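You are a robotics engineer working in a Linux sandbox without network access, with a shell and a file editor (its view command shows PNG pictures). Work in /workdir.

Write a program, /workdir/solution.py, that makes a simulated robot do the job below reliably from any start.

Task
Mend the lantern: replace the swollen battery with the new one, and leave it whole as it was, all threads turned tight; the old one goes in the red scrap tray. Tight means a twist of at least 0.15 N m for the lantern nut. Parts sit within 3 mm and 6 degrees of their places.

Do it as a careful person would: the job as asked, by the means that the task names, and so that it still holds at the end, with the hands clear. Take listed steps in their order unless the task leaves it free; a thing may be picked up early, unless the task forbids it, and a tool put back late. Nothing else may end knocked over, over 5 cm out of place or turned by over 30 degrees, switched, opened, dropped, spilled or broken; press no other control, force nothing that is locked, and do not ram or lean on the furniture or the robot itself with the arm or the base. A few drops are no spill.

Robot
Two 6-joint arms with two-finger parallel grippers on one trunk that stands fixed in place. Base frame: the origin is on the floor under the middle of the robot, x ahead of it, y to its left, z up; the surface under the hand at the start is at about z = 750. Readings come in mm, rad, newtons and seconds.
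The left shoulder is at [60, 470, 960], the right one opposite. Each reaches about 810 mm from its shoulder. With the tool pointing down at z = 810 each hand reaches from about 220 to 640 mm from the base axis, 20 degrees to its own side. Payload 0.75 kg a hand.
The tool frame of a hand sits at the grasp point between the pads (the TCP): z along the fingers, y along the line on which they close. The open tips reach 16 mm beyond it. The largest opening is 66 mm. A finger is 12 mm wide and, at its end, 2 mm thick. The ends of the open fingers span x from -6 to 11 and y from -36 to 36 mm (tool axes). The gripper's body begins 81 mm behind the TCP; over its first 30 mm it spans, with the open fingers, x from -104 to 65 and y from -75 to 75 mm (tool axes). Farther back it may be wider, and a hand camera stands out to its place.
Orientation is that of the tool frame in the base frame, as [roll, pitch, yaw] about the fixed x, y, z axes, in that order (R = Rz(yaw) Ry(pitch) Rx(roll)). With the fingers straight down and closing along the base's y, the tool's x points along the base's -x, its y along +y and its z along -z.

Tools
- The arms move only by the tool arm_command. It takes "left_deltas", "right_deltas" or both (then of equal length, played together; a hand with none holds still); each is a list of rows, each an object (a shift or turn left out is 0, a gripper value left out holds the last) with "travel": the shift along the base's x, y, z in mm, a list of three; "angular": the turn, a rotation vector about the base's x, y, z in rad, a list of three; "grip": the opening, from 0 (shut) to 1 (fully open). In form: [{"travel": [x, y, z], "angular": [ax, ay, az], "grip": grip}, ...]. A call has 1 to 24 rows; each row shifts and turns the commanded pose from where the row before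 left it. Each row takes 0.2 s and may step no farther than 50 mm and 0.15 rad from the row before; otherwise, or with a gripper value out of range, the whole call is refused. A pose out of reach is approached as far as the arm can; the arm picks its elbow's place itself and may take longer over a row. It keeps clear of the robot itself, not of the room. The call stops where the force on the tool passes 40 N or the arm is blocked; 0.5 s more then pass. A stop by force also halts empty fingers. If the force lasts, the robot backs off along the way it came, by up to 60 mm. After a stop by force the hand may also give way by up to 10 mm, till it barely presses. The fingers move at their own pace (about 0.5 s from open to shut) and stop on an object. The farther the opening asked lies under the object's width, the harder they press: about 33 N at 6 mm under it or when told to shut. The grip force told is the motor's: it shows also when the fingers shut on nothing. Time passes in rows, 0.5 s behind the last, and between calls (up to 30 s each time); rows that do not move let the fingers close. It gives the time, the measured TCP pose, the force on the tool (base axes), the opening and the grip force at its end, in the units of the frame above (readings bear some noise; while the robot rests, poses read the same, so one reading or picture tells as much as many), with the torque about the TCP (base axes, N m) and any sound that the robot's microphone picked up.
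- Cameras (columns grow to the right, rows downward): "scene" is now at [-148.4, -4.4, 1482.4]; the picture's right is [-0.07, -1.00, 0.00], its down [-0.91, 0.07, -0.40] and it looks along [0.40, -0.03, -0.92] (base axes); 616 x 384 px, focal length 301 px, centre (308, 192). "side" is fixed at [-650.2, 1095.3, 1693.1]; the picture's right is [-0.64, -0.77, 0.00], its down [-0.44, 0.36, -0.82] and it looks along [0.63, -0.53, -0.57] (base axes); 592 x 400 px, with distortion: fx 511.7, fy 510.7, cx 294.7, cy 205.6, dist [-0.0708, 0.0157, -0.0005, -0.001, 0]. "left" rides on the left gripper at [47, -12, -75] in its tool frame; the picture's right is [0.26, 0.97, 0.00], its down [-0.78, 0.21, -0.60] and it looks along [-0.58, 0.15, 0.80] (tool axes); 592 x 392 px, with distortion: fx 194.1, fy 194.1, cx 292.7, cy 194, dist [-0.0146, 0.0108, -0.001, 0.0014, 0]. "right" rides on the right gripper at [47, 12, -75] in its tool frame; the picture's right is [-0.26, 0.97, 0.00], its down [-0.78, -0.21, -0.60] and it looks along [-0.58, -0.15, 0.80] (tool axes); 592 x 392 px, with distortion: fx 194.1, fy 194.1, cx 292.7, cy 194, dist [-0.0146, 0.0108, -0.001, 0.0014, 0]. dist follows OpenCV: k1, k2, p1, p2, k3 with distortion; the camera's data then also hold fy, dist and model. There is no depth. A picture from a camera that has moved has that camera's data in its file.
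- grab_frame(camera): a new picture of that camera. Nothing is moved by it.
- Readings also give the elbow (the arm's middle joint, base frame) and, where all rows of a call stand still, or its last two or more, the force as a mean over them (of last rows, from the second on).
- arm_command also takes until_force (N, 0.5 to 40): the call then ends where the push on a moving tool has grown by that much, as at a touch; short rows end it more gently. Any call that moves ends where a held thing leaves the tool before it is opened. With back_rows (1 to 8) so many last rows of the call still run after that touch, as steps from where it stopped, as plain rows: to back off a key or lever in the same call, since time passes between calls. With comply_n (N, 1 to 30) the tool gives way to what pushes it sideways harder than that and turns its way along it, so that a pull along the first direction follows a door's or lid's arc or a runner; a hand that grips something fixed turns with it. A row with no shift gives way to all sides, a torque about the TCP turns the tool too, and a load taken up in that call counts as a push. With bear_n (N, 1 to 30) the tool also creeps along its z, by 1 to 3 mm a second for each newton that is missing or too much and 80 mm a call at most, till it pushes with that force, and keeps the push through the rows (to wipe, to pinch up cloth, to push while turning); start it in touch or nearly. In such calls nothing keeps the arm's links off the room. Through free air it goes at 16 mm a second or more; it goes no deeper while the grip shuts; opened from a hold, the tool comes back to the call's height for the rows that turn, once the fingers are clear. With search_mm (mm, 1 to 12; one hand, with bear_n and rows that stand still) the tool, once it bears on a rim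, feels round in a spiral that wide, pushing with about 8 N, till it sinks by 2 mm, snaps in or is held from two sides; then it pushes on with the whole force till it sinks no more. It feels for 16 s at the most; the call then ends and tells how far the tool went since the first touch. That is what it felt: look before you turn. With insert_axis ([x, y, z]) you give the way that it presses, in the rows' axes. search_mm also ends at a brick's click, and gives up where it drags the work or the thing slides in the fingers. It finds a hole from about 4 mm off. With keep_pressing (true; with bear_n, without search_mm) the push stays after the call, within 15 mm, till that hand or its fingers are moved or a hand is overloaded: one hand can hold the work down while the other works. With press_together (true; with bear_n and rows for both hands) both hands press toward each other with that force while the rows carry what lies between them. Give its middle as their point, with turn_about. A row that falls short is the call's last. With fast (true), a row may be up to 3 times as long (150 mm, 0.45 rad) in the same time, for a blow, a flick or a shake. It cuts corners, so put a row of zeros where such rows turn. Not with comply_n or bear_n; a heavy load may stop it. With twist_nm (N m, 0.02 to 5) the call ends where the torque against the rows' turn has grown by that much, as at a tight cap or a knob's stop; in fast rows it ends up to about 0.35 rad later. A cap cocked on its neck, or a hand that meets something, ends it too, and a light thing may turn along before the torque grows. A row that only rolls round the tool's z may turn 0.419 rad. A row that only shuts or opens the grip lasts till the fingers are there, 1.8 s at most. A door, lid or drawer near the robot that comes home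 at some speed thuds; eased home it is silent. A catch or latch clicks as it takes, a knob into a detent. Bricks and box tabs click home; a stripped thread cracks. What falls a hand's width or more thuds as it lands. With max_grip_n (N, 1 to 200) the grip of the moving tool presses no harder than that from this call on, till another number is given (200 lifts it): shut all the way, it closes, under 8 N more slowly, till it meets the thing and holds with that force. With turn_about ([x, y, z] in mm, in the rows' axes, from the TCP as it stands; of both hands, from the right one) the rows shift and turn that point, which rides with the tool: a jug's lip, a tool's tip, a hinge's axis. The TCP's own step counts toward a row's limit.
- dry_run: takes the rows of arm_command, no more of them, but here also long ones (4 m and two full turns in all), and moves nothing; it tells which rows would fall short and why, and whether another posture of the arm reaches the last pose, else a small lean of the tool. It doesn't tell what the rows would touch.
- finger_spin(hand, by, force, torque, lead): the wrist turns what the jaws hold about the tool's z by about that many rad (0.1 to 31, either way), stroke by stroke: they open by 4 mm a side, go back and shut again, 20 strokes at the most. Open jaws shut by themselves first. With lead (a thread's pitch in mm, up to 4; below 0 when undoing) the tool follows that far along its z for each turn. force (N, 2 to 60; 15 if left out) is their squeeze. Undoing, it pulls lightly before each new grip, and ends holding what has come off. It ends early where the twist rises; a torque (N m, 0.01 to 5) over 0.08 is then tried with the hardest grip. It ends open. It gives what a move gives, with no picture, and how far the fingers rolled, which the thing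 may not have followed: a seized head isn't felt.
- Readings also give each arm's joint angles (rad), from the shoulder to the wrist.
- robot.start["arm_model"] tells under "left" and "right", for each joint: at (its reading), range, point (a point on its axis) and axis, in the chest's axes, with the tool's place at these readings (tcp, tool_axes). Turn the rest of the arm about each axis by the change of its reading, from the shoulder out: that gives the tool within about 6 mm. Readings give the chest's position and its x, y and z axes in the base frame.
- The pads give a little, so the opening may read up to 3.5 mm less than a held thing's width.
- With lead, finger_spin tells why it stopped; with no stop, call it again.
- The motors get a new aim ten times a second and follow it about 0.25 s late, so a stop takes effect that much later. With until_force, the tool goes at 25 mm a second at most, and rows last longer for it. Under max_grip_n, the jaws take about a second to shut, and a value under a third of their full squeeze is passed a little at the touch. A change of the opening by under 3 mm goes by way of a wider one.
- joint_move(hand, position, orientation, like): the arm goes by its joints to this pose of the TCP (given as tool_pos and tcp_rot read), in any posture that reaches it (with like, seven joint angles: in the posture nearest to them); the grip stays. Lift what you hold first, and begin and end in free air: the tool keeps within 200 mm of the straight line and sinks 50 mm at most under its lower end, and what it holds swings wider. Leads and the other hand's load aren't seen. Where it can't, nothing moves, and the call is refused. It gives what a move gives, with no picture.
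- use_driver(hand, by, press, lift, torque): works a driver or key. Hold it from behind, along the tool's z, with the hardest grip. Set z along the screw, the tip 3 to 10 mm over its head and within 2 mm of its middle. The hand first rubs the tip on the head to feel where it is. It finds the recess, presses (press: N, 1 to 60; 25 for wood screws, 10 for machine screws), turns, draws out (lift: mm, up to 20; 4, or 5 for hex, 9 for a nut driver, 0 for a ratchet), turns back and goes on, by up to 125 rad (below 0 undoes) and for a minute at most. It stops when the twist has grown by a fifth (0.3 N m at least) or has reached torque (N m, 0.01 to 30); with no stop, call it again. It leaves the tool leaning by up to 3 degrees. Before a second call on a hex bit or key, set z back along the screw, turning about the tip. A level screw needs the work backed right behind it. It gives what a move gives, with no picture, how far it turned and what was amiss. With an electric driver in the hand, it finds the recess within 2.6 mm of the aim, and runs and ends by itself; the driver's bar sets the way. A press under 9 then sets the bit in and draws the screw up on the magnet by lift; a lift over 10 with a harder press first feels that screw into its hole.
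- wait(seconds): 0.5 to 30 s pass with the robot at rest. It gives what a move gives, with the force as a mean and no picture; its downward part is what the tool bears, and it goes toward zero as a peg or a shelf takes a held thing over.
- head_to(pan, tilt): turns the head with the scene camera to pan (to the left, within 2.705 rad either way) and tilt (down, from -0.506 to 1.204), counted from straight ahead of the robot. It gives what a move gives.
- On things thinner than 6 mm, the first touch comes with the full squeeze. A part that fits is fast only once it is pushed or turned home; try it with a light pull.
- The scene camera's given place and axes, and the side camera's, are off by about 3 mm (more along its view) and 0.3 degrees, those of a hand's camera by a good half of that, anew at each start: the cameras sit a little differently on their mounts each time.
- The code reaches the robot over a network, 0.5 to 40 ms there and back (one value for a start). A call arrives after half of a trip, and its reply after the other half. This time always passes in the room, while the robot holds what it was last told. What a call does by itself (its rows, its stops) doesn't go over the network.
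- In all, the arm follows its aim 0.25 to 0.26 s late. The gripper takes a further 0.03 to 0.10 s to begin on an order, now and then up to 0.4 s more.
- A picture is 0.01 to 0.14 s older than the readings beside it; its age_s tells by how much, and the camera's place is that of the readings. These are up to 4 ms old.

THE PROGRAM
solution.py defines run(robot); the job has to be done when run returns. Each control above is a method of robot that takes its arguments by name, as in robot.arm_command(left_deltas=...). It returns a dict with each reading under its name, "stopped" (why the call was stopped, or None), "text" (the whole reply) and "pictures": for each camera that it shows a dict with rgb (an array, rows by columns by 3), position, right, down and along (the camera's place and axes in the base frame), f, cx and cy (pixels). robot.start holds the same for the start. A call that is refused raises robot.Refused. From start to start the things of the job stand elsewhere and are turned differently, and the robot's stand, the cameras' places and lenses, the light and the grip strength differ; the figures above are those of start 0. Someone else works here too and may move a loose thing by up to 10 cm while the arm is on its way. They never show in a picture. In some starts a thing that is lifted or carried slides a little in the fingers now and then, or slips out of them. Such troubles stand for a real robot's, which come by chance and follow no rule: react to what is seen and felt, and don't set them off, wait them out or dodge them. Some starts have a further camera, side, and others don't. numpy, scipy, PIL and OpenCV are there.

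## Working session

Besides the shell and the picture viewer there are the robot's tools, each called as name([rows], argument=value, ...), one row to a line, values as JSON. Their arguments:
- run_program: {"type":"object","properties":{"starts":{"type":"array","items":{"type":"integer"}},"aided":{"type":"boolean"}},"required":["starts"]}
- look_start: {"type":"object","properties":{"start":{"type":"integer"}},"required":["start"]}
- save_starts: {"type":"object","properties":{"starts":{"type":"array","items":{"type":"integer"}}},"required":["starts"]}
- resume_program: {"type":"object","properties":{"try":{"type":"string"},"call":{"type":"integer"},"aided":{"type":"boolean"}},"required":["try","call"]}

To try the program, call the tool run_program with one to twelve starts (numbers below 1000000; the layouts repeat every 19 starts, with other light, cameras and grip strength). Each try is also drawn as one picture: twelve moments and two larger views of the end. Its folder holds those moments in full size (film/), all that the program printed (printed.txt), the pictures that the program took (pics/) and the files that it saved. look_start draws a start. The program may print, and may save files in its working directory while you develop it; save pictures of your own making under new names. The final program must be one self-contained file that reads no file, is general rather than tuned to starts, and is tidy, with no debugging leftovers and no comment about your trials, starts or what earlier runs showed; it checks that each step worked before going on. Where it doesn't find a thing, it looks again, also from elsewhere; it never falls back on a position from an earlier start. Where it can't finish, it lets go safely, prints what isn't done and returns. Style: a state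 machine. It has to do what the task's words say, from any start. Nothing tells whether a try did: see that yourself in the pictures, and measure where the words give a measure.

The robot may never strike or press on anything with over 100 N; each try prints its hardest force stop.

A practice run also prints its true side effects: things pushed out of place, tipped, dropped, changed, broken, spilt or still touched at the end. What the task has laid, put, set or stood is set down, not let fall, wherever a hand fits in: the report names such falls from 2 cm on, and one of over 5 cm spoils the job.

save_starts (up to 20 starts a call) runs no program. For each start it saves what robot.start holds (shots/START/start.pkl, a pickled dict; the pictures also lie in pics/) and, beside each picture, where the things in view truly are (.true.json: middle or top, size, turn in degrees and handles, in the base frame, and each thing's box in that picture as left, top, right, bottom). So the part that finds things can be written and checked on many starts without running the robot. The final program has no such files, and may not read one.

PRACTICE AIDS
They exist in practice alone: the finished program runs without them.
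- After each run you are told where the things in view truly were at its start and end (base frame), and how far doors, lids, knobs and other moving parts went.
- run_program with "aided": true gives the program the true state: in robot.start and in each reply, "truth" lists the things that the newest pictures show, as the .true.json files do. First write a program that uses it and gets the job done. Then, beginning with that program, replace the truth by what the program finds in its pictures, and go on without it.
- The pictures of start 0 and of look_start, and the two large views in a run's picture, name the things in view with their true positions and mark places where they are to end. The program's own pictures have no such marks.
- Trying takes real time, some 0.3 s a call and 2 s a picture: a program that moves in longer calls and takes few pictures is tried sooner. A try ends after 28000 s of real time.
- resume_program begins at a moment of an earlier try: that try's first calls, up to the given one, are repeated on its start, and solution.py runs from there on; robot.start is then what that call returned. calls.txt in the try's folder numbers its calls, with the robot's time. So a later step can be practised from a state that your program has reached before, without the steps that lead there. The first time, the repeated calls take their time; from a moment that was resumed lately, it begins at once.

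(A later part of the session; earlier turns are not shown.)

View /workdir/v/a.png

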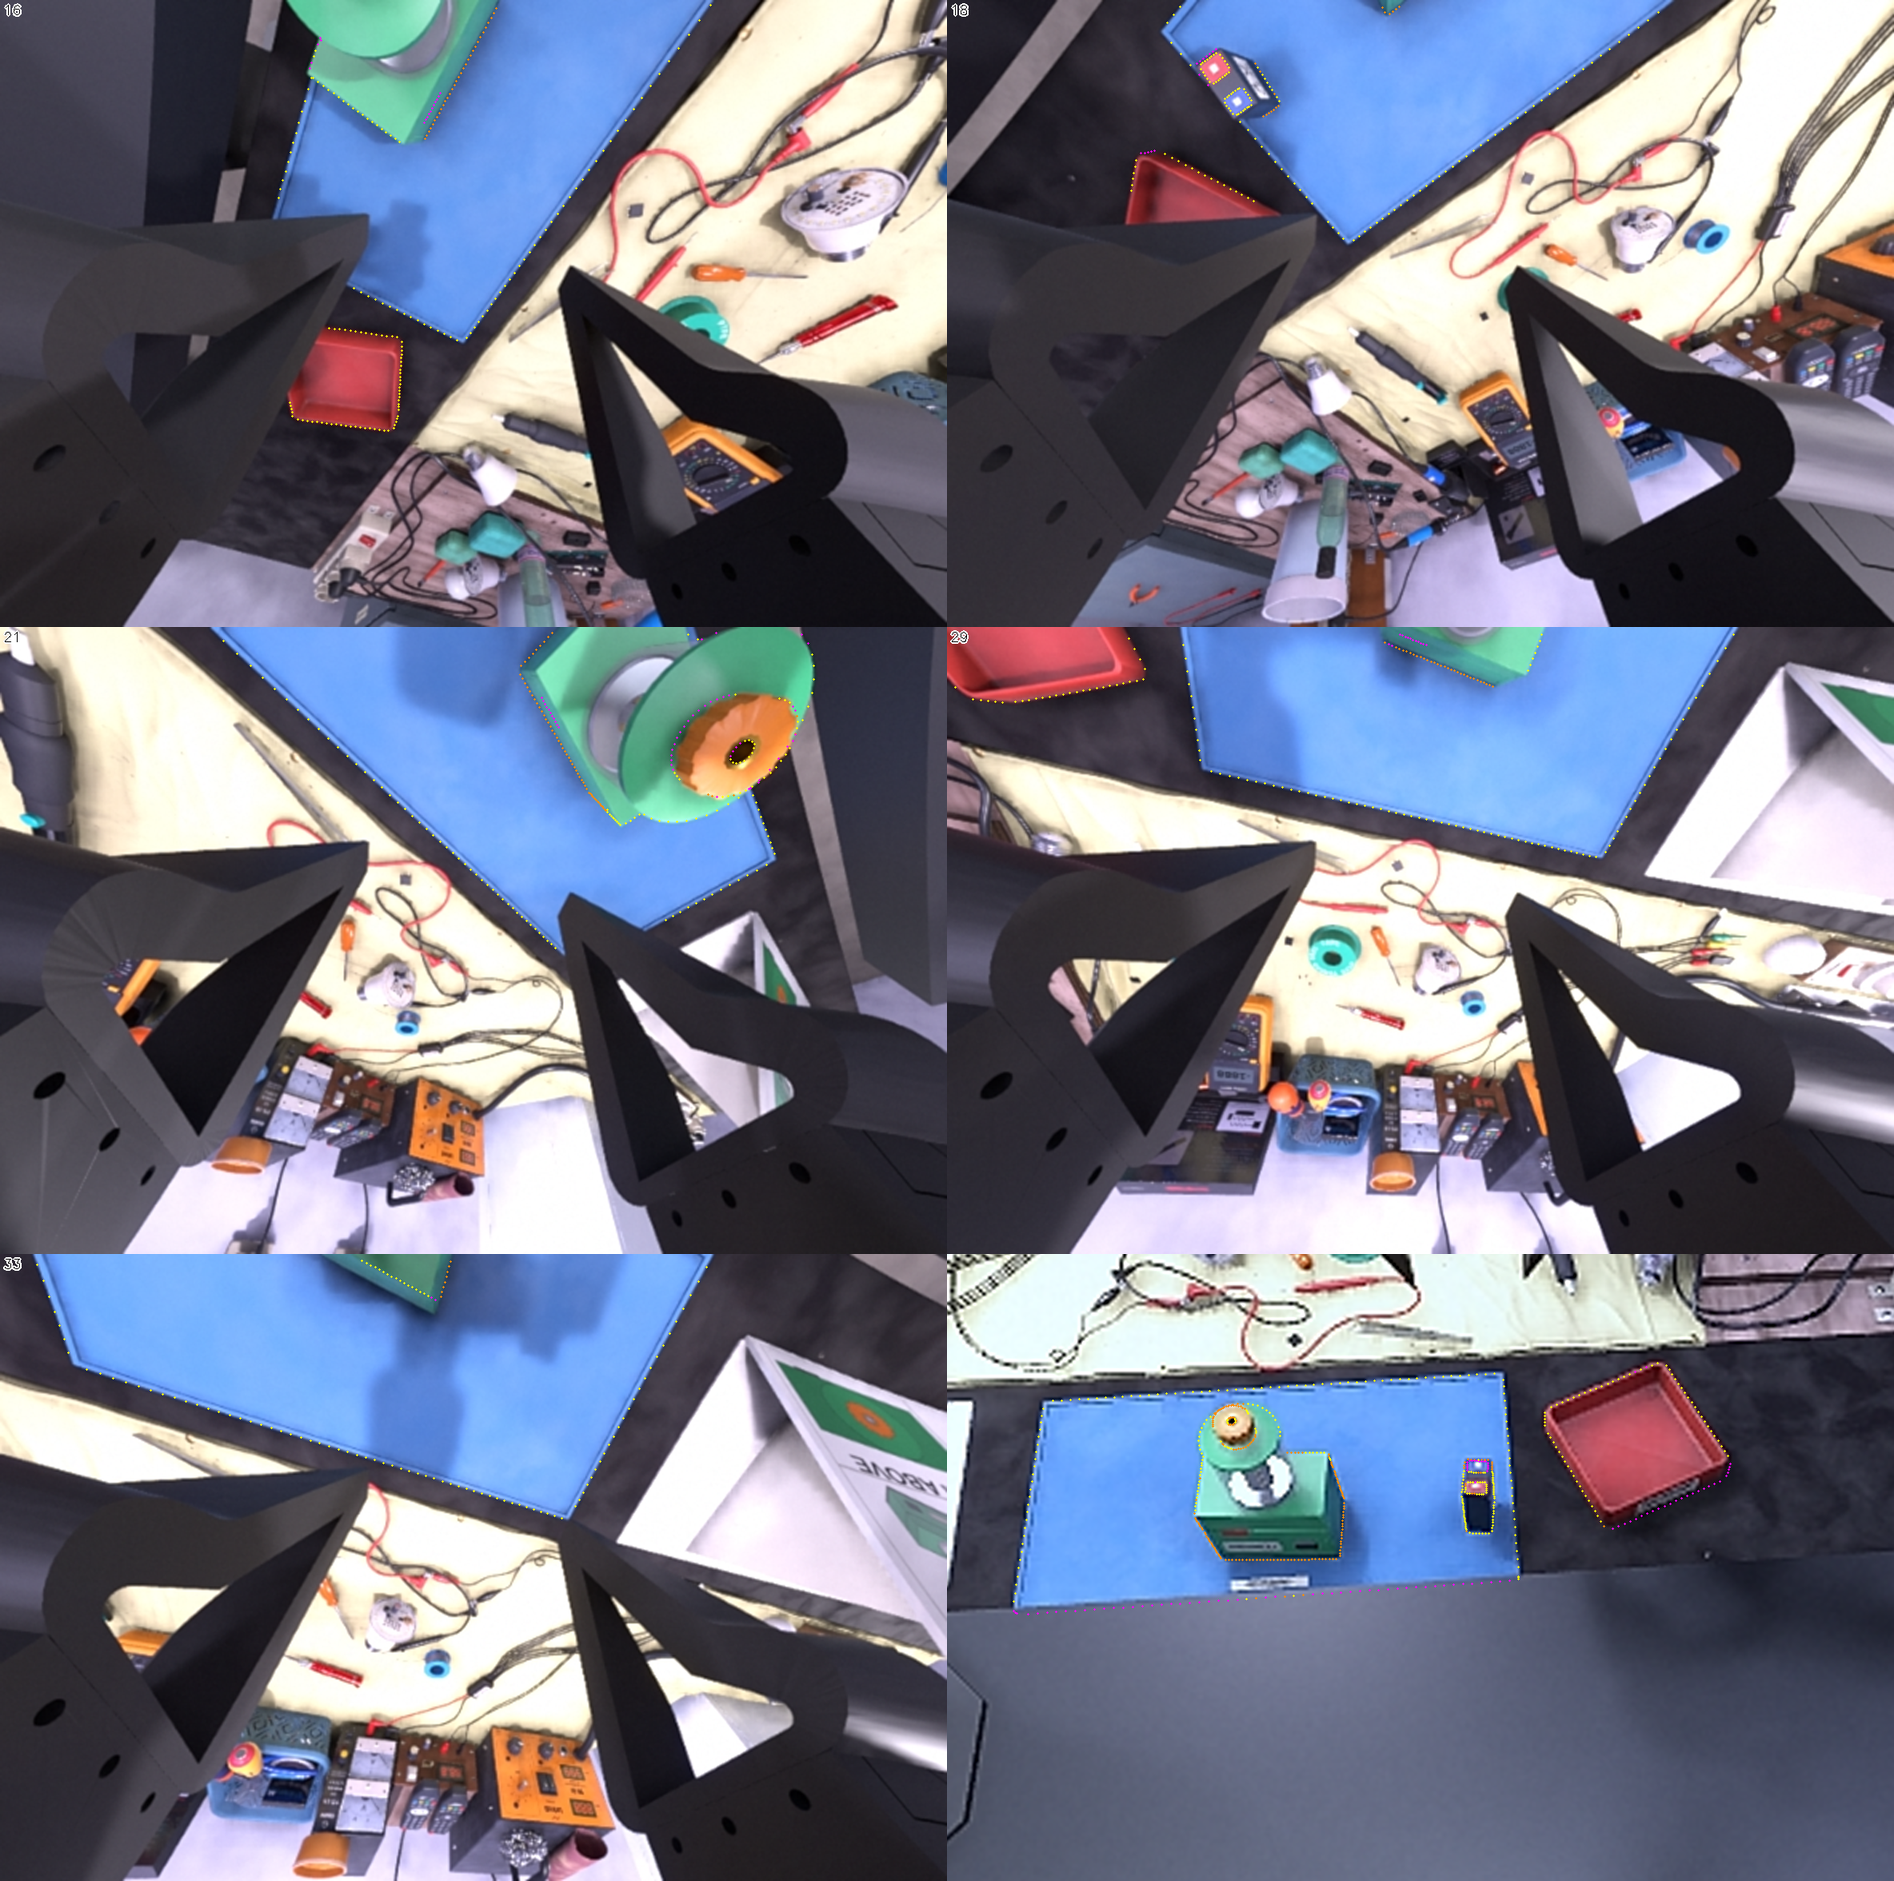

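```bash
cd /workdir; wc -l src/* dev/*.py; cat src/a_geom.py src/b_picture.py
```

```text
   164 src/a_geom.py
    78 src/b_picture.py
    75 src/c_shapes.py
   261 src/d_world.py
   205 src/e_arm.py
   116 dev/bundle.py
    92 dev/ex.py
    61 dev/fing.py
    48 dev/fit1.py
    12 dev/j1.py
    15 dev/j2.py
    11 dev/j3.py
    12 dev/j4.py
   783 dev/job.py
    23 dev/kin.py
    13 dev/lay.py
    16 dev/lib.py
    36 dev/t_sweep.py
    84 dev/vis.py
  2105 total
"""Mend the lantern: swap its swollen battery for the new one and close it again.

The arms' readings are only roughly true, so one Kalman filter keeps the arms' errors, the cameras'
mounts and the poses of all things, and every picture corrects it by the edges of known shapes.
A state machine takes the lantern apart, changes the battery and puts it together again.
Lengths are in mm, angles in rad, poses are 4 x 4 matrices in the robot's base frame.
"""
from collections import Counter, namedtuple

import cv2
import numpy as np
from scipy.ndimage import gaussian_filter1d
from scipy.spatial.transform import Rotation

# ---------------------------------------------------------------------------------------- geometry

X, Y, Z = np.eye(3)
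DOWN = np.diag([-1.0, 1.0, -1.0])


def unit(v):
    return v / np.maximum(np.linalg.norm(v, axis=-1, keepdims=True), 1e-12)


def wrap(angle):
    return (angle + np.pi) % (2 * np.pi) - np.pi


def turn(vector):
    return cv2.Rodrigues(np.asarray(vector, float))[0]


def turn_of(matrix):
    return Rotation.from_matrix(matrix[:3, :3]).as_rotvec()


def pose(position=(0, 0, 0), axes=np.eye(3)):
    T = np.eye(4)
    T[:3, :3], T[:3, 3] = axes, position
    return T


def upright(position, yaw=0.0):
    return pose(position, turn(Z * yaw))


def inverse(T):
    return pose(-T[:3, :3].T @ T[:3, 3], T[:3, :3].T)


def apply(T, points):
    return np.asarray(points, float) @ T[:3, :3].T + T[:3, 3]


def shifted(T, by):
    return pose(T[:3, 3] + by, T[:3, :3])


def yaw_of(T):
    return np.arctan2(T[1, 0] - T[0, 1], T[0, 0] + T[1, 1])


def apart(A, B):
    """Level distance between two poses."""
    return np.linalg.norm(A[:2, 3] - B[:2, 3])


def nearest_rotation(matrix):
    u, _, v = np.linalg.svd(matrix)
    return u @ v


class Block:
    """A box, or the upright cylinder that fills it."""

    def __init__(self, low, high, is_round=False):
        self.low, self.high, self.is_round = np.array(low, float), np.array(high, float), is_round
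        self.middle, self.half = (self.low + self.high) / 2, (self.high - self.low) / 2

    def distance(self, points):
        d = np.abs(points - self.middle)
        if self.is_round:
            d = np.column_stack([np.hypot(d[:, 0], d[:, 1]) - self.half[0], d[:, 2] - self.half[2]])
        else:
            d = d - self.half
        return np.linalg.norm(np.maximum(d, 0), axis=1) + np.minimum(d.max(1), 0)

    def entry(self, eye, points):
        """Where each sight line enters the block (0 at the eye, 1 at the point), or infinity."""
        ray = points - eye
        ray = np.where(np.abs(ray) < 1e-9, 1e-9, ray)
        a, b = (self.low - eye) / ray, (self.high - eye) / ray
        near, far = np.minimum(a, b), np.maximum(a, b)
        if self.is_round:
            off, square = eye[:2] - self.middle[:2], (ray[:, :2] ** 2).sum(1)
            mid = -ray[:, :2] @ off / square
            room = mid ** 2 - (off @ off - self.half[0] ** 2) / square
            half = np.sign(room) * np.sqrt(np.abs(room))
            near[:, :2], far[:, :2] = (mid - half)[:, None], (mid + half)[:, None]
        near, far = near.max(1), far.min(1)
        return np.where((near < far) & (far > 0), near, np.inf)

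    def skin(self, step=9.0):
        """Points spread over the block's surface."""
        counts = np.ceil(2 * self.half / step).astype(int) + 1
        grid = np.stack(np.meshgrid(*[np.linspace(-1, 1, n) for n in counts]), -1).reshape(-1, 3)
        grid = grid[np.abs(grid).max(1) > 0.999]
        if self.is_round:
            grid[:, :2] = unit(grid[:, :2]) * np.abs(grid[:, :2]).max(1, keepdims=True)
        return self.middle + grid * self.half


def box(half_x, half_y, bottom, top):
    return Block((-half_x, -half_y, bottom), (half_x, half_y, top))


def drum(radius, bottom, top):
    return Block((-radius, -radius, bottom), (radius, radius, top), is_round=True)


# Edges are rows of five vectors: a point, the edge's direction, the way out of the shape, and the
# normals of the two faces that meet there. An edge shows where just one of them faces the eye.

def line(a, b, out, face, other_face=(0, 0, 0), step=3.0):
    a, b = np.array(a, float), np.array(b, float)
    count = max(3, round(np.linalg.norm(b - a) / step))
    share = (np.arange(count)[:, None] + 1) / (count + 1)
    rest = np.array([unit(b - a), out, face, other_face], float)
    return np.concatenate([(a + (b - a) * share)[:, None], np.tile(rest, (count, 1, 1))], 1)


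def box_outline(block, step=3.0):
    lines = []
    for k in range(3):
        along, u, v = np.roll(np.eye(3), -k, 0)
        for m, n in ((u, v), (u, -v), (-u, v), (-u, -v)):
            corner = block.middle + (m + n) * block.half
            lines.append(line(corner - along * block.half, corner + along * block.half, m + n, m, n, step))
    return np.concatenate(lines)


def ring(radius, height, face=Z, wall=False, count=36):
    angle = np.arange(count) * 2 * np.pi / count
    out = np.column_stack([np.cos(angle), np.sin(angle), 0 * angle])
    face = np.tile(face, (count, 1))
    return np.stack([out * radius + Z * height, np.cross(Z, out), out + face * wall, face, out * wall], 1)


def drum_outline(radius, bottom, top, count=36):
    return np.concatenate([ring(radius, top, Z, True, count), ring(radius, bottom, -Z, True, count)])


def patch(middle, u, v):
    """The border of a flat rectangular mark with half sides u and v; it faces along u x v."""
    middle, u, v = np.array([middle, u, v], float)
    face = unit(np.cross(u, v))
    return np.concatenate([line(middle + a - b, middle + a + b, unit(a), face, step=2.0)
                           for a, b in ((u, v), (-u, v), (v, u), (-v, u))])


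def moved(T, edges):
    edges = edges @ T[:3, :3].T
    edges[:, 0] += T[:3, 3]
    return edges


# ---------------------------------------------------------------------------------------- pictures

LEVELS = dict(green=10, warm=30, azure=35, blue=35, light=50)    # a channel's least value for its colour


class Picture:
    """One camera picture, split into the colour channels that the shapes are told by."""

    def __init__(self, data):
        r, g, b = np.moveaxis(np.asarray(data['rgb'], np.float32)[..., :3], -1, 0)
        self.channels = dict(green=g - np.maximum(r, b), warm=r - g, azure=b - r, blue=b - g,
                             light=(r + g + b) / 3)
        self.height, self.width = r.shape
        self.given = pose(data['position'],
                          nearest_rotation(np.column_stack([data['right'], data['down'], data['along']])))
        self.focal = np.array([data['f'], data.get('fy', data['f'])])
        self.centre = np.array([data['cx'], data['cy']]) - 0.5
        self.distortion = np.array(data.get('dist', np.zeros(5)), float)
        self.open = np.zeros(r.shape, np.uint8)
        self.open[3:-3, 3:-3] = 1

    def project(self, points):
        """Pixels of points that are given in the camera's own frame."""
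        flat = np.clip(points[..., :2] / np.maximum(points[..., 2:], 1.0), -3, 3)
        x, y = flat[..., 0], flat[..., 1]
        k1, k2, p1, p2, k3 = self.distortion
        rr = x * x + y * y
        gain = 1 + rr * (k1 + rr * (k2 + rr * k3))
        bent = np.stack([x * gain + 2 * p1 * x * y + p2 * (rr + 2 * x * x),
                         y * gain + 2 * p2 * x * y + p1 * (rr + 2 * y * y)], -1)
        return bent * self.focal + self.centre

    def read(self, image, pixels):
        column = np.clip(np.rint(pixels[..., 0]), 0, self.width - 1).astype(int)
        row = np.clip(np.rint(pixels[..., 1]), 0, self.height - 1).astype(int)
        return image[row, column]

    def shows(self, pixels):
        return self.read(self.open, pixels) > 0

    def cover(self, points):
        """Marks what lies within the hull of these camera-frame points as hidden."""
        hull = cv2.convexHull(np.rint(self.project(points)).astype(np.int32))
        cv2.fillConvexPoly(self.open, hull, 0)
        cv2.polylines(self.open, [hull], True, 0, 5)

    def trace(self, edges):
        """Pixels and outward pixel normals of camera-frame edges."""
        pixels = self.project(edges[..., 0, :])
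        along = unit(self.project(edges[..., 0, :] + 0.05 * edges[..., 1, :]) - pixels)
        normals = along[..., ::-1] * [1, -1]
        out = self.project(edges[..., 0, :] + 0.05 * edges[..., 2, :]) - pixels
        return pixels, normals * np.where((out * normals).sum(-1, keepdims=True) < 0, -1, 1)

    def find_edges(self, feature, pixels, normals, reach):
        """How far along each normal the feature's colour step lies, and whether there is one."""
        offsets = np.arange(-np.ceil(reach.max()) - 3, np.ceil(reach.max()) + 3.1, 0.5)
        profile = 0
        for side in (-1, 0, 1):
            at = (pixels + side * normals[:, ::-1] * [1, -1])[:, None] + offsets[:, None] * normals[:, None]
            profile += cv2.remap(self.channels[feature.channel], at.astype(np.float32), None,
                                 cv2.INTER_LINEAR, borderMode=cv2.BORDER_REPLICATE) / 3
        slope = -2 * feature.sign * gaussian_filter1d(profile, 1.2, axis=1, order=1)
        peak = (slope >= np.roll(slope, 1, 1)) & (slope > np.roll(slope, -1, 1))
        far = np.abs(offsets) / reach[:, None]
        merit = np.where(peak & (far <= 1), slope * np.exp(-0.5 * far ** 2), 0)
        rows, best = np.arange(len(pixels)), np.clip(merit.argmax(1), 1, len(offsets) - 2)
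        a, b, c = (slope[rows, best + k] for k in (-1, 0, 1))
        found = (merit[rows, best] > 0) & (b > LEVELS[feature.channel] / 4)
        return offsets[best] + 0.25 * (a - c) / np.minimum(a - 2 * b + c, -1e-6), found

    def has_step(self, feature, pixels, normals, span):
        """Whether the feature's colour lies `span` pixels to one side of each edge and not to the other."""
        image, step = self.channels[feature.channel], normals * (feature.sign * span)[..., None]
        high, low = self.read(image, pixels - step), self.read(image, pixels + step)
        return (high > LEVELS[feature.channel]) & (low < 0.55 * high)
```

```bash
cd /workdir; cat src/c_shapes.py src/d_world.py
```

```text
# ------------------------------------------------------------------------------------------ shapes

# A feature's channel is higher inside its edges than outside (sign 1) or lower (sign -1). `blur` is
# how well its edges are defined, in pixels. `against` names the only background that it shows on.
Feature = namedtuple('Feature', 'edges channel sign blur against', defaults=(1, 0.4, None))

# A shape's origin is the middle of its foot. `mark` is a point and the channel that is high there,
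# `grain` the step for searching it and `period` the turn after which it looks the same (0: round).
Shape = namedtuple('Shape', 'name solids features mark grain period')

TABLE, FLOOR = 750.0, 756.0    # heights of the table and of the repair board's floor
ROD_TIP, RIM, LIP = 149.0, 50.0, 54.0    # heights on the lantern's base


def terminal(y, channel):
    return Feature(patch((0, y, 62.3), X * 8.4, Y * 5.4), channel)


BOARD = Shape('repair board', [], [Feature(box_outline(box(210, 105, -6, 3.5), 8), 'azure')],
              ((0, 0, 0), 'azure'), 12, np.pi)
TRAY = Shape('scrap tray', [box(60, 60, 0, 30)], [Feature(box_outline(box(60, 60, 0, 28.5), 6), 'warm')],
             ((0, 0, 4), 'warm'), 7, np.pi / 2)
BASE = Shape('lantern base', [box(50, 29, 0, RIM), drum(3, RIM, ROD_TIP)],
             [Feature(box_outline(box(50, 29, 0, RIM)), 'green', against='no green'),
              Feature(patch((-26, -27.5, RIM), X * 11, Y * 2.1), 'warm')],
             ((40, 27, RIM), 'green'), 3, 2 * np.pi)
DECK = Shape('lantern deck', [box(50, 29, 0, 24), drum(24.5, 24, 26.4), drum(11, 26, 78)],
             [Feature(box_outline(box(50, 29, 0, 24)), 'green', against='no green'),
              Feature(drum_outline(24.5, 24, 26.4), 'green', -1, 0.6),
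              Feature(ring(3.7, 78, count=16), 'light', -1)],
             ((40, 0, 24), 'green'), 4, np.pi)
GLOBE = Shape('lantern globe', [drum(27.5, 0, 60), drum(29, 60, 65.4), drum(14, 65, 67.5)],
              [Feature(drum_outline(29, 60.3, 65.4, 48), 'green', against='no green'),
               Feature(ring(3.5, 68, count=16), 'green', -1)],
              ((18, 0, 67), 'green'), 3, 0)
NUT = Shape('lantern nut', [drum(13.5, 0, 16)],
            [Feature(drum_outline(13.1, 0, 16.6, 47), 'warm', blur=0.9),
             Feature(ring(3.1, 16, count=16), 'light', -1)],
            ((8, 0, 16), 'warm'), 2, 0)
NEW = Shape('new battery', [box(11, 17, 0, 62)],
            [Feature(box_outline(box(11, 17, 0, 62)), 'azure', -1, against='board'),
             terminal(-10.1, 'warm'), terminal(10.1, 'blue')],
            ((0, -10.1, 62), 'warm'), 2.5, 2 * np.pi)
OLD = Shape('swollen battery', [box(12, 17, 0, 62)],
            [Feature(box_outline(box(11.5, 17, 0, 62)), 'azure', -1, 0.9, 'board'), terminal(-10.1, 'warm')],
            ((0, -10.1, 62), 'warm'), 2.5, 2 * np.pi)
GREEN = (BASE, DECK, GLOBE)


def finger_edges(gap):
    """The straight parts of both fingers' outlines, as the hand's camera sees them."""
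    h, lines = gap / 2, []
    for side in ([1, 1, 1], [1, -1, 1]):
        for a, b, out in (((9, h + 3.6, 13.6), (14, h + 14.6, -11), X),
                          ((-2.2, h + 0.3, 12.8), (-15.4, h + 3.95, -24), -Y),
                          ((9.5, h + 0.05, 16), (0, h, 16), -Y)):
            lines.append(line(a, b, out, -Z, step=2.0) * side)
    return np.concatenate(lines)


def finger_hulls(gap):
    """Points whose hull in the hand's camera covers one finger, for each finger."""
    points = np.array([(10.5, 0, 16), (-1, 0, 16), (9, 3, 16), (14.5, 16, -14), (-15.4, 4, -24), (-28, 7, -60),
                       (19, 28, -32), (19, 45, -36), (0, 50, -75), (-28, 50, -75)]) + Y * gap / 2
    return points, points * [1, -1, 1]


def gripper_solids(gap):
    solids = [Block((-104, -75, -260), (65, 75, -81))]
    for low, high in (((-7, 0, 0), (13, 9, 16)), ((-14, 0, -20), (16, 20, 0)), ((-36, 0, -81), (28, 42, -20))):
        low, high = np.array([low, high]) + Y * gap / 2
        solids += [Block(low, high), Block((low[0], -high[1], low[2]), (high[0], -low[1], high[2]))]
    return solids


# -------------------------------------------------------------------------------------- estimation

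# Standard deviations of a pose: three turns, then three shifts, in the axes of what it rides on.
SLIDING = np.array([0, 0, 0.04, 3, 3, 0])
SEATED = np.array([0.002, 0.002, 0.008, 0.3, 0.3, 0.2])
LOOSE = np.array([0.03, 0.03, 0.05, 2, 2, 2.5])
GRIPPED = np.array([0.012, 0.04, 0.03, 1.5, 0.7, 1.5])


def cross_matrix(v):
    return np.cross(np.eye(3), v)


def nudged(T, change):
    return pose(T[:3, 3] + change[3:], turn(change[:3]) @ T[:3, :3])


def twist_matrix(axes, point):
    """Maps a turn about `point` and a shift, both given in `axes`, to a twist about the origin."""
    return np.block([[axes, np.zeros((3, 3))], [cross_matrix(point) @ axes, axes]])


class Frame:
    """An estimated pose that rides on a parent frame, or on none."""

    def __init__(self, world, anchor, spread, parent=None):
        self.world, self.anchor, self.parent = world, anchor, parent
        self.slots = world.allot(spread)

    def carrier(self):
        return self.parent.pose() if self.parent else np.eye(4)

    def local(self):
        return nudged(self.anchor, self.world.state[self.slots])

    def pose(self):
        return self.carrier() @ self.local()

    def jacobian(self):
        """The frame's twist for each change of the world's state."""
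        J = self.parent.jacobian() if self.parent else np.zeros((6, len(self.world.state)))
        J[:, self.slots] += twist_matrix(self.carrier()[:3, :3], self.pose()[:3, 3])
        return J


class Thing(Frame):
    """A thing of the job. It stands free, sits on another thing or is held."""

    def __init__(self, world, shape, level=FLOOR):
        super().__init__(world, np.eye(4), np.zeros(6))
        self.shape, self.name, self.level, self.known = shape, shape.name, level, False
        self.skin = np.concatenate([solid.skin() for solid in shape.solids] or [np.zeros((0, 3))])
        self.ground = 0.0

    def family(self):
        return [self] + [thing for thing in self.world.things if thing.parent is self]

    def loosen(self, spread):
        spread = np.array(spread, float)
        if not self.shape.period and not self.parent:
            spread[2] = 0
        self.world.covariance[self.slots, self.slots] += spread ** 2

    def put(self, local, spread, parent=None):
        """Forgets the thing's pose and starts anew from this one."""
        world = self.world
        self.anchor, self.parent, self.known = local, parent, True
        world.state[self.slots] = world.covariance[self.slots, :] = world.covariance[:, self.slots] = 0
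        self.loosen(spread)

    def hand_over(self, parent, spread):
        """Lets the thing ride on another parent from where it is."""
        world, here, J = self.world, self.pose(), self.jacobian()
        self.parent = parent
        self.anchor, world.state[self.slots] = inverse(self.carrier()) @ here, 0
        change = np.eye(len(world.state))
        change[self.slots] = np.linalg.solve(twist_matrix(self.carrier()[:3, :3], here[:3, 3]),
                                             J - parent.jacobian())
        world.covariance = change @ world.covariance @ change.T
        self.loosen(spread)


class World:
    """The Kalman filter over all frames, and the ways to see things in a picture."""

    def __init__(self):
        self.state, self.covariance, self.things = np.zeros(0), np.zeros((0, 0)), []
        self.board, self.tray = self.add(BOARD), self.add(TRAY, TABLE)
        self.base, self.deck, self.globe, self.nut, self.new, self.old = (
            self.add(shape) for shape in (BASE, DECK, GLOBE, NUT, NEW, OLD))

    def add(self, shape, level=FLOOR):
        self.things.append(Thing(self, shape, level))
        return self.things[-1]

    def allot(self, spread):
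        slots = len(self.state) + np.arange(len(spread))
        self.state = np.pad(self.state, (0, len(spread)))
        self.covariance = np.pad(self.covariance, (0, len(spread)))
        self.covariance[slots, slots] = np.square(spread)
        return slots

    def save(self):
        return self.state.copy(), self.covariance.copy(), [(t.anchor, t.parent, t.known) for t in self.things]

    def restore(self, saved):
        self.state, self.covariance = saved[0].copy(), saved[1].copy()
        for thing, kept in zip(self.things, saved[2]):
            thing.anchor, thing.parent, thing.known = kept

    def on_board(self, points, margin=0.0):
        local = np.abs(apply(inverse(self.board.pose()), points))
        return (local[..., 0] < 210 - margin) & (local[..., 1] < 105 - margin)

    def outline(self, picture, camera, things):
        """The features of these things, cut down to the edges that the picture should show."""
        eye, to_camera = camera.pose()[:3, 3], inverse(camera.pose())
        blockers = [(thing, inverse(thing.pose())) for thing in self.things if thing.known]
        items = []
        for thing in things:
            for feature in thing.shape.features:
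                edges = moved(thing.pose(), feature.edges)
                sight = unit(edges[:, 0] - eye)
                facing = (sight[:, None] * edges[:, 3:]).sum(-1) < 0
                seen = apply(to_camera, edges[:, 0])
                keep = np.flatnonzero((facing[:, 0] != facing[:, 1]) & (seen[:, 2] > 20)
                                      & (np.abs((sight * edges[:, 1]).sum(1)) < 0.93)
                                      & picture.shows(picture.project(seen)))
                beside = edges[keep, 0] + 1.2 * unit(edges[keep, 2])
                clear = np.ones(len(keep), bool)
                for other, to_other in blockers if len(keep) else ():
                    for solid in other.shape.solids:
                        if other is thing.parent and not solid.is_round and thing.shape in (OLD, NEW):
                            clear &= feature.against is None    # it stands inside this hollow thing
                            continue
                        entry = solid.entry(apply(to_other, eye), apply(to_other, beside))
                        clear &= entry > 1 - 1.5 / np.linalg.norm(beside - eye, axis=1)
                        if feature.against == 'board' or feature.against and other.shape in GREEN:
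                            clear &= np.isinf(entry)
                if feature.against == 'board':
                    clear &= self.on_board(eye + (beside - eye) * (FLOOR - eye[2]) / (beside[:, 2:] - eye[2]), 2)
                if clear.sum() >= 6:
                    items.append((thing, feature._replace(edges=feature.edges[keep[clear]])))
        return items

    def fit(self, picture, camera, outline):
        """Corrects the state by the edges that `outline()` lists.

        Returns the share of those edges that were found where they belong, and how many there are.
        """
        prior, identity = self.state.copy(), np.eye(len(self.state))
        for stage, share in enumerate((1, 0.6, 0.3, 0.1, 0)):
            if stage % 2 == 0:
                items = outline()
            if not items:
                return 0.0, 0
            terms = [self.measure(picture, camera, frame, feature, share) for frame, feature in items]
            linear = self.state.copy()
            for narrowing in (1, 0.8, 0.6, 0.5):
                information, pull = 0 * identity, 0 * prior
                for (_, feature), (rows, J, offset, found, reach, _) in zip(items, terms):
                    scale = np.maximum(0.3 * reach * narrowing, feature.blur)
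                    miss = (offset - rows @ (J @ (self.state - linear))) / scale
                    weight = found / (scale * (1 + miss ** 2)) ** 2 * min(1, 20 / len(rows))
                    rows_1 = np.column_stack([rows, offset + rows @ (J @ (linear - prior))])
                    sums = weight @ rows_1    # blur widens or narrows each feature as a whole
                    moments = rows_1.T @ (rows_1 * weight[:, None]) - np.outer(sums, sums) / (weight.sum() + 20)
                    information += J.T @ moments[:6, :6] @ J
                    pull += J.T @ moments[:6, 6]
                posterior = np.linalg.solve(identity + self.covariance @ information, self.covariance)
                self.state = prior + posterior @ pull
        self.covariance = (posterior + posterior.T) / 2
        shares = [np.mean(found & stepped & (np.abs(offset) < 0.6 + feature.blur))
                  for (_, feature), (_, _, offset, found, _, stepped) in zip(items, terms)]
        counts = [len(feature.edges) for _, feature in items]
        return np.average(shares, weights=np.minimum(counts, 30)), sum(counts)

    def measure(self, picture, camera, frame, feature, share):
        """Looks for a feature's edges, as far off as `share` of their uncertainty allows."""
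        view = camera.pose()
        edges = moved(inverse(view) @ frame.pose(), feature.edges)
        pixels, normals = picture.trace(edges)
        slopes = ((picture.project(edges[:, :1] + 0.01 * np.eye(3)) - pixels[:, None]) * normals[:, None]).sum(-1)
        slopes = slopes @ view[:3, :3].T / 0.01
        rows = np.hstack([np.cross(apply(view, edges[:, 0]), slopes), slopes])
        J = frame.jacobian() - camera.jacobian()
        spread = np.sqrt(np.maximum((rows @ (J @ self.covariance @ J.T) * rows).sum(1), 0))
        reach = 1.6 + feature.blur + share * np.minimum(2.5 * spread, 22)
        offset, found = picture.find_edges(feature, pixels, normals, reach)
        return rows, J, offset, found, reach, picture.has_step(feature, pixels, normals, np.full(len(pixels), 2.0))

    def guesses(self, picture, camera, thing):
        """The few poses of a free-standing thing and its riders that suit the picture's colours best."""
        to_camera, shape = inverse(camera.pose()), thing.shape
        riders = [(t.shape, np.eye(4) if t is thing else t.local()) for t in thing.family()]
        top, on_top = max(riders, key=lambda rider: apply(rider[1], rider[0].mark[0])[2] * (rider[0] is not OLD))
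        mark, channel = apply(on_top, top.mark[0]), top.mark[1]
        seeds = np.mgrid[150:760:top.grain, -600:600:top.grain].reshape(2, -1).T
        seeds = np.column_stack([seeds, np.full(len(seeds), thing.level + mark[2])])
        if thing is not self.board:
            seeds = seeds[self.on_board(seeds, -330 if thing is self.tray else -70)]
        pixels = picture.project(apply(to_camera, seeds))
        seeds = seeds[picture.shows(pixels) & (picture.read(picture.channels[channel], pixels) > LEVELS[channel])]
        if not len(seeds):
            return []
        seeds = seeds[::1 + len(seeds) // 1500]
        size = np.linalg.norm(shape.features[0].edges[:, 0, :2], axis=1).max()
        found = []
        for yaw in np.arange(0, shape.period or 1e-9, min(0.25, 1.2 * shape.grain / size + 0.03)):
            spin = upright((0, 0, 0), yaw)
            places = seeds - apply(spin, mark)
            hits = count = 0
            for rider, local in riders:
                for feature in rider.features[:1 if rider in GREEN[1:] or rider is NUT else None]:
                    edges = moved(to_camera @ shifted(spin @ local, 0), feature.edges[::1 + len(feature.edges) // 60])
                    edges = np.repeat(edges[None], len(places), 0)
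                    edges[:, :, 0] += places[:, None] @ to_camera[:3, :3].T
                    facing = (edges[:, :, :1] * edges[:, :, 3:]).sum(-1) < 0
                    pixels, normals = picture.trace(edges)
                    shown = (facing[..., 0] != facing[..., 1]) & picture.shows(pixels)
                    span = np.maximum(0.8 * shape.grain * picture.focal[0] / edges[:, :, 0, 2], 1.3)
                    hits += (shown & picture.has_step(feature, pixels, normals, span)).sum(1) / (shown.sum(1) + 3)
                    count += 1
            found += [(hits[k] / count, upright(places[k], yaw)) for k in np.argsort(-hits)[:4]]
        others = [t.pose() for t in self.things[1:] if t.known and t not in thing.family() and thing is not self.board]
        best = []
        for score, guess in sorted(found, key=lambda item: -item[0]):
            if len(best) < 3 and score > 0.2 and all(apart(guess, other) > 20 for other in others + best):
                best.append(guess)
        return best

    def locate(self, picture, camera, thing, search=True):
        """Updates a thing and its riders from the picture. Tells whether the picture shows it."""
        def outline():
            return self.outline(picture, camera, thing.family())

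        def attempt(handicap):
            share, count = self.fit(picture, camera, outline)
            results.append((share * min(1, count / 20) - handicap, self.save()))
            self.restore(before)
            return max(score for score, _ in results)

        before, results, best = self.save(), [], 0
        if thing.known:
            best = attempt(0)
            for slack in (1, 3) if thing is not self.board else ():
                if best < 1 - 0.1 * slack:
                    thing.loosen(slack * (GRIPPED if thing.parent else SLIDING))
                    best = attempt(0.03 * slack)
        if best < 0.55 and search and not thing.parent:
            for guess in self.guesses(picture, camera, thing):
                if thing.known and thing.shape.period == np.pi and np.trace(guess @ inverse(thing.pose())) < 2:
                    guess = guess @ upright((0, 0, 0), np.pi)
                thing.put(guess, SLIDING * [1, 1, 2, *[thing.shape.grain / 3] * 3])
                best = attempt(0.12)
        if best < 0.45:
            return False
        self.restore(max(results, key=lambda result: result[0])[1])
        return True
```

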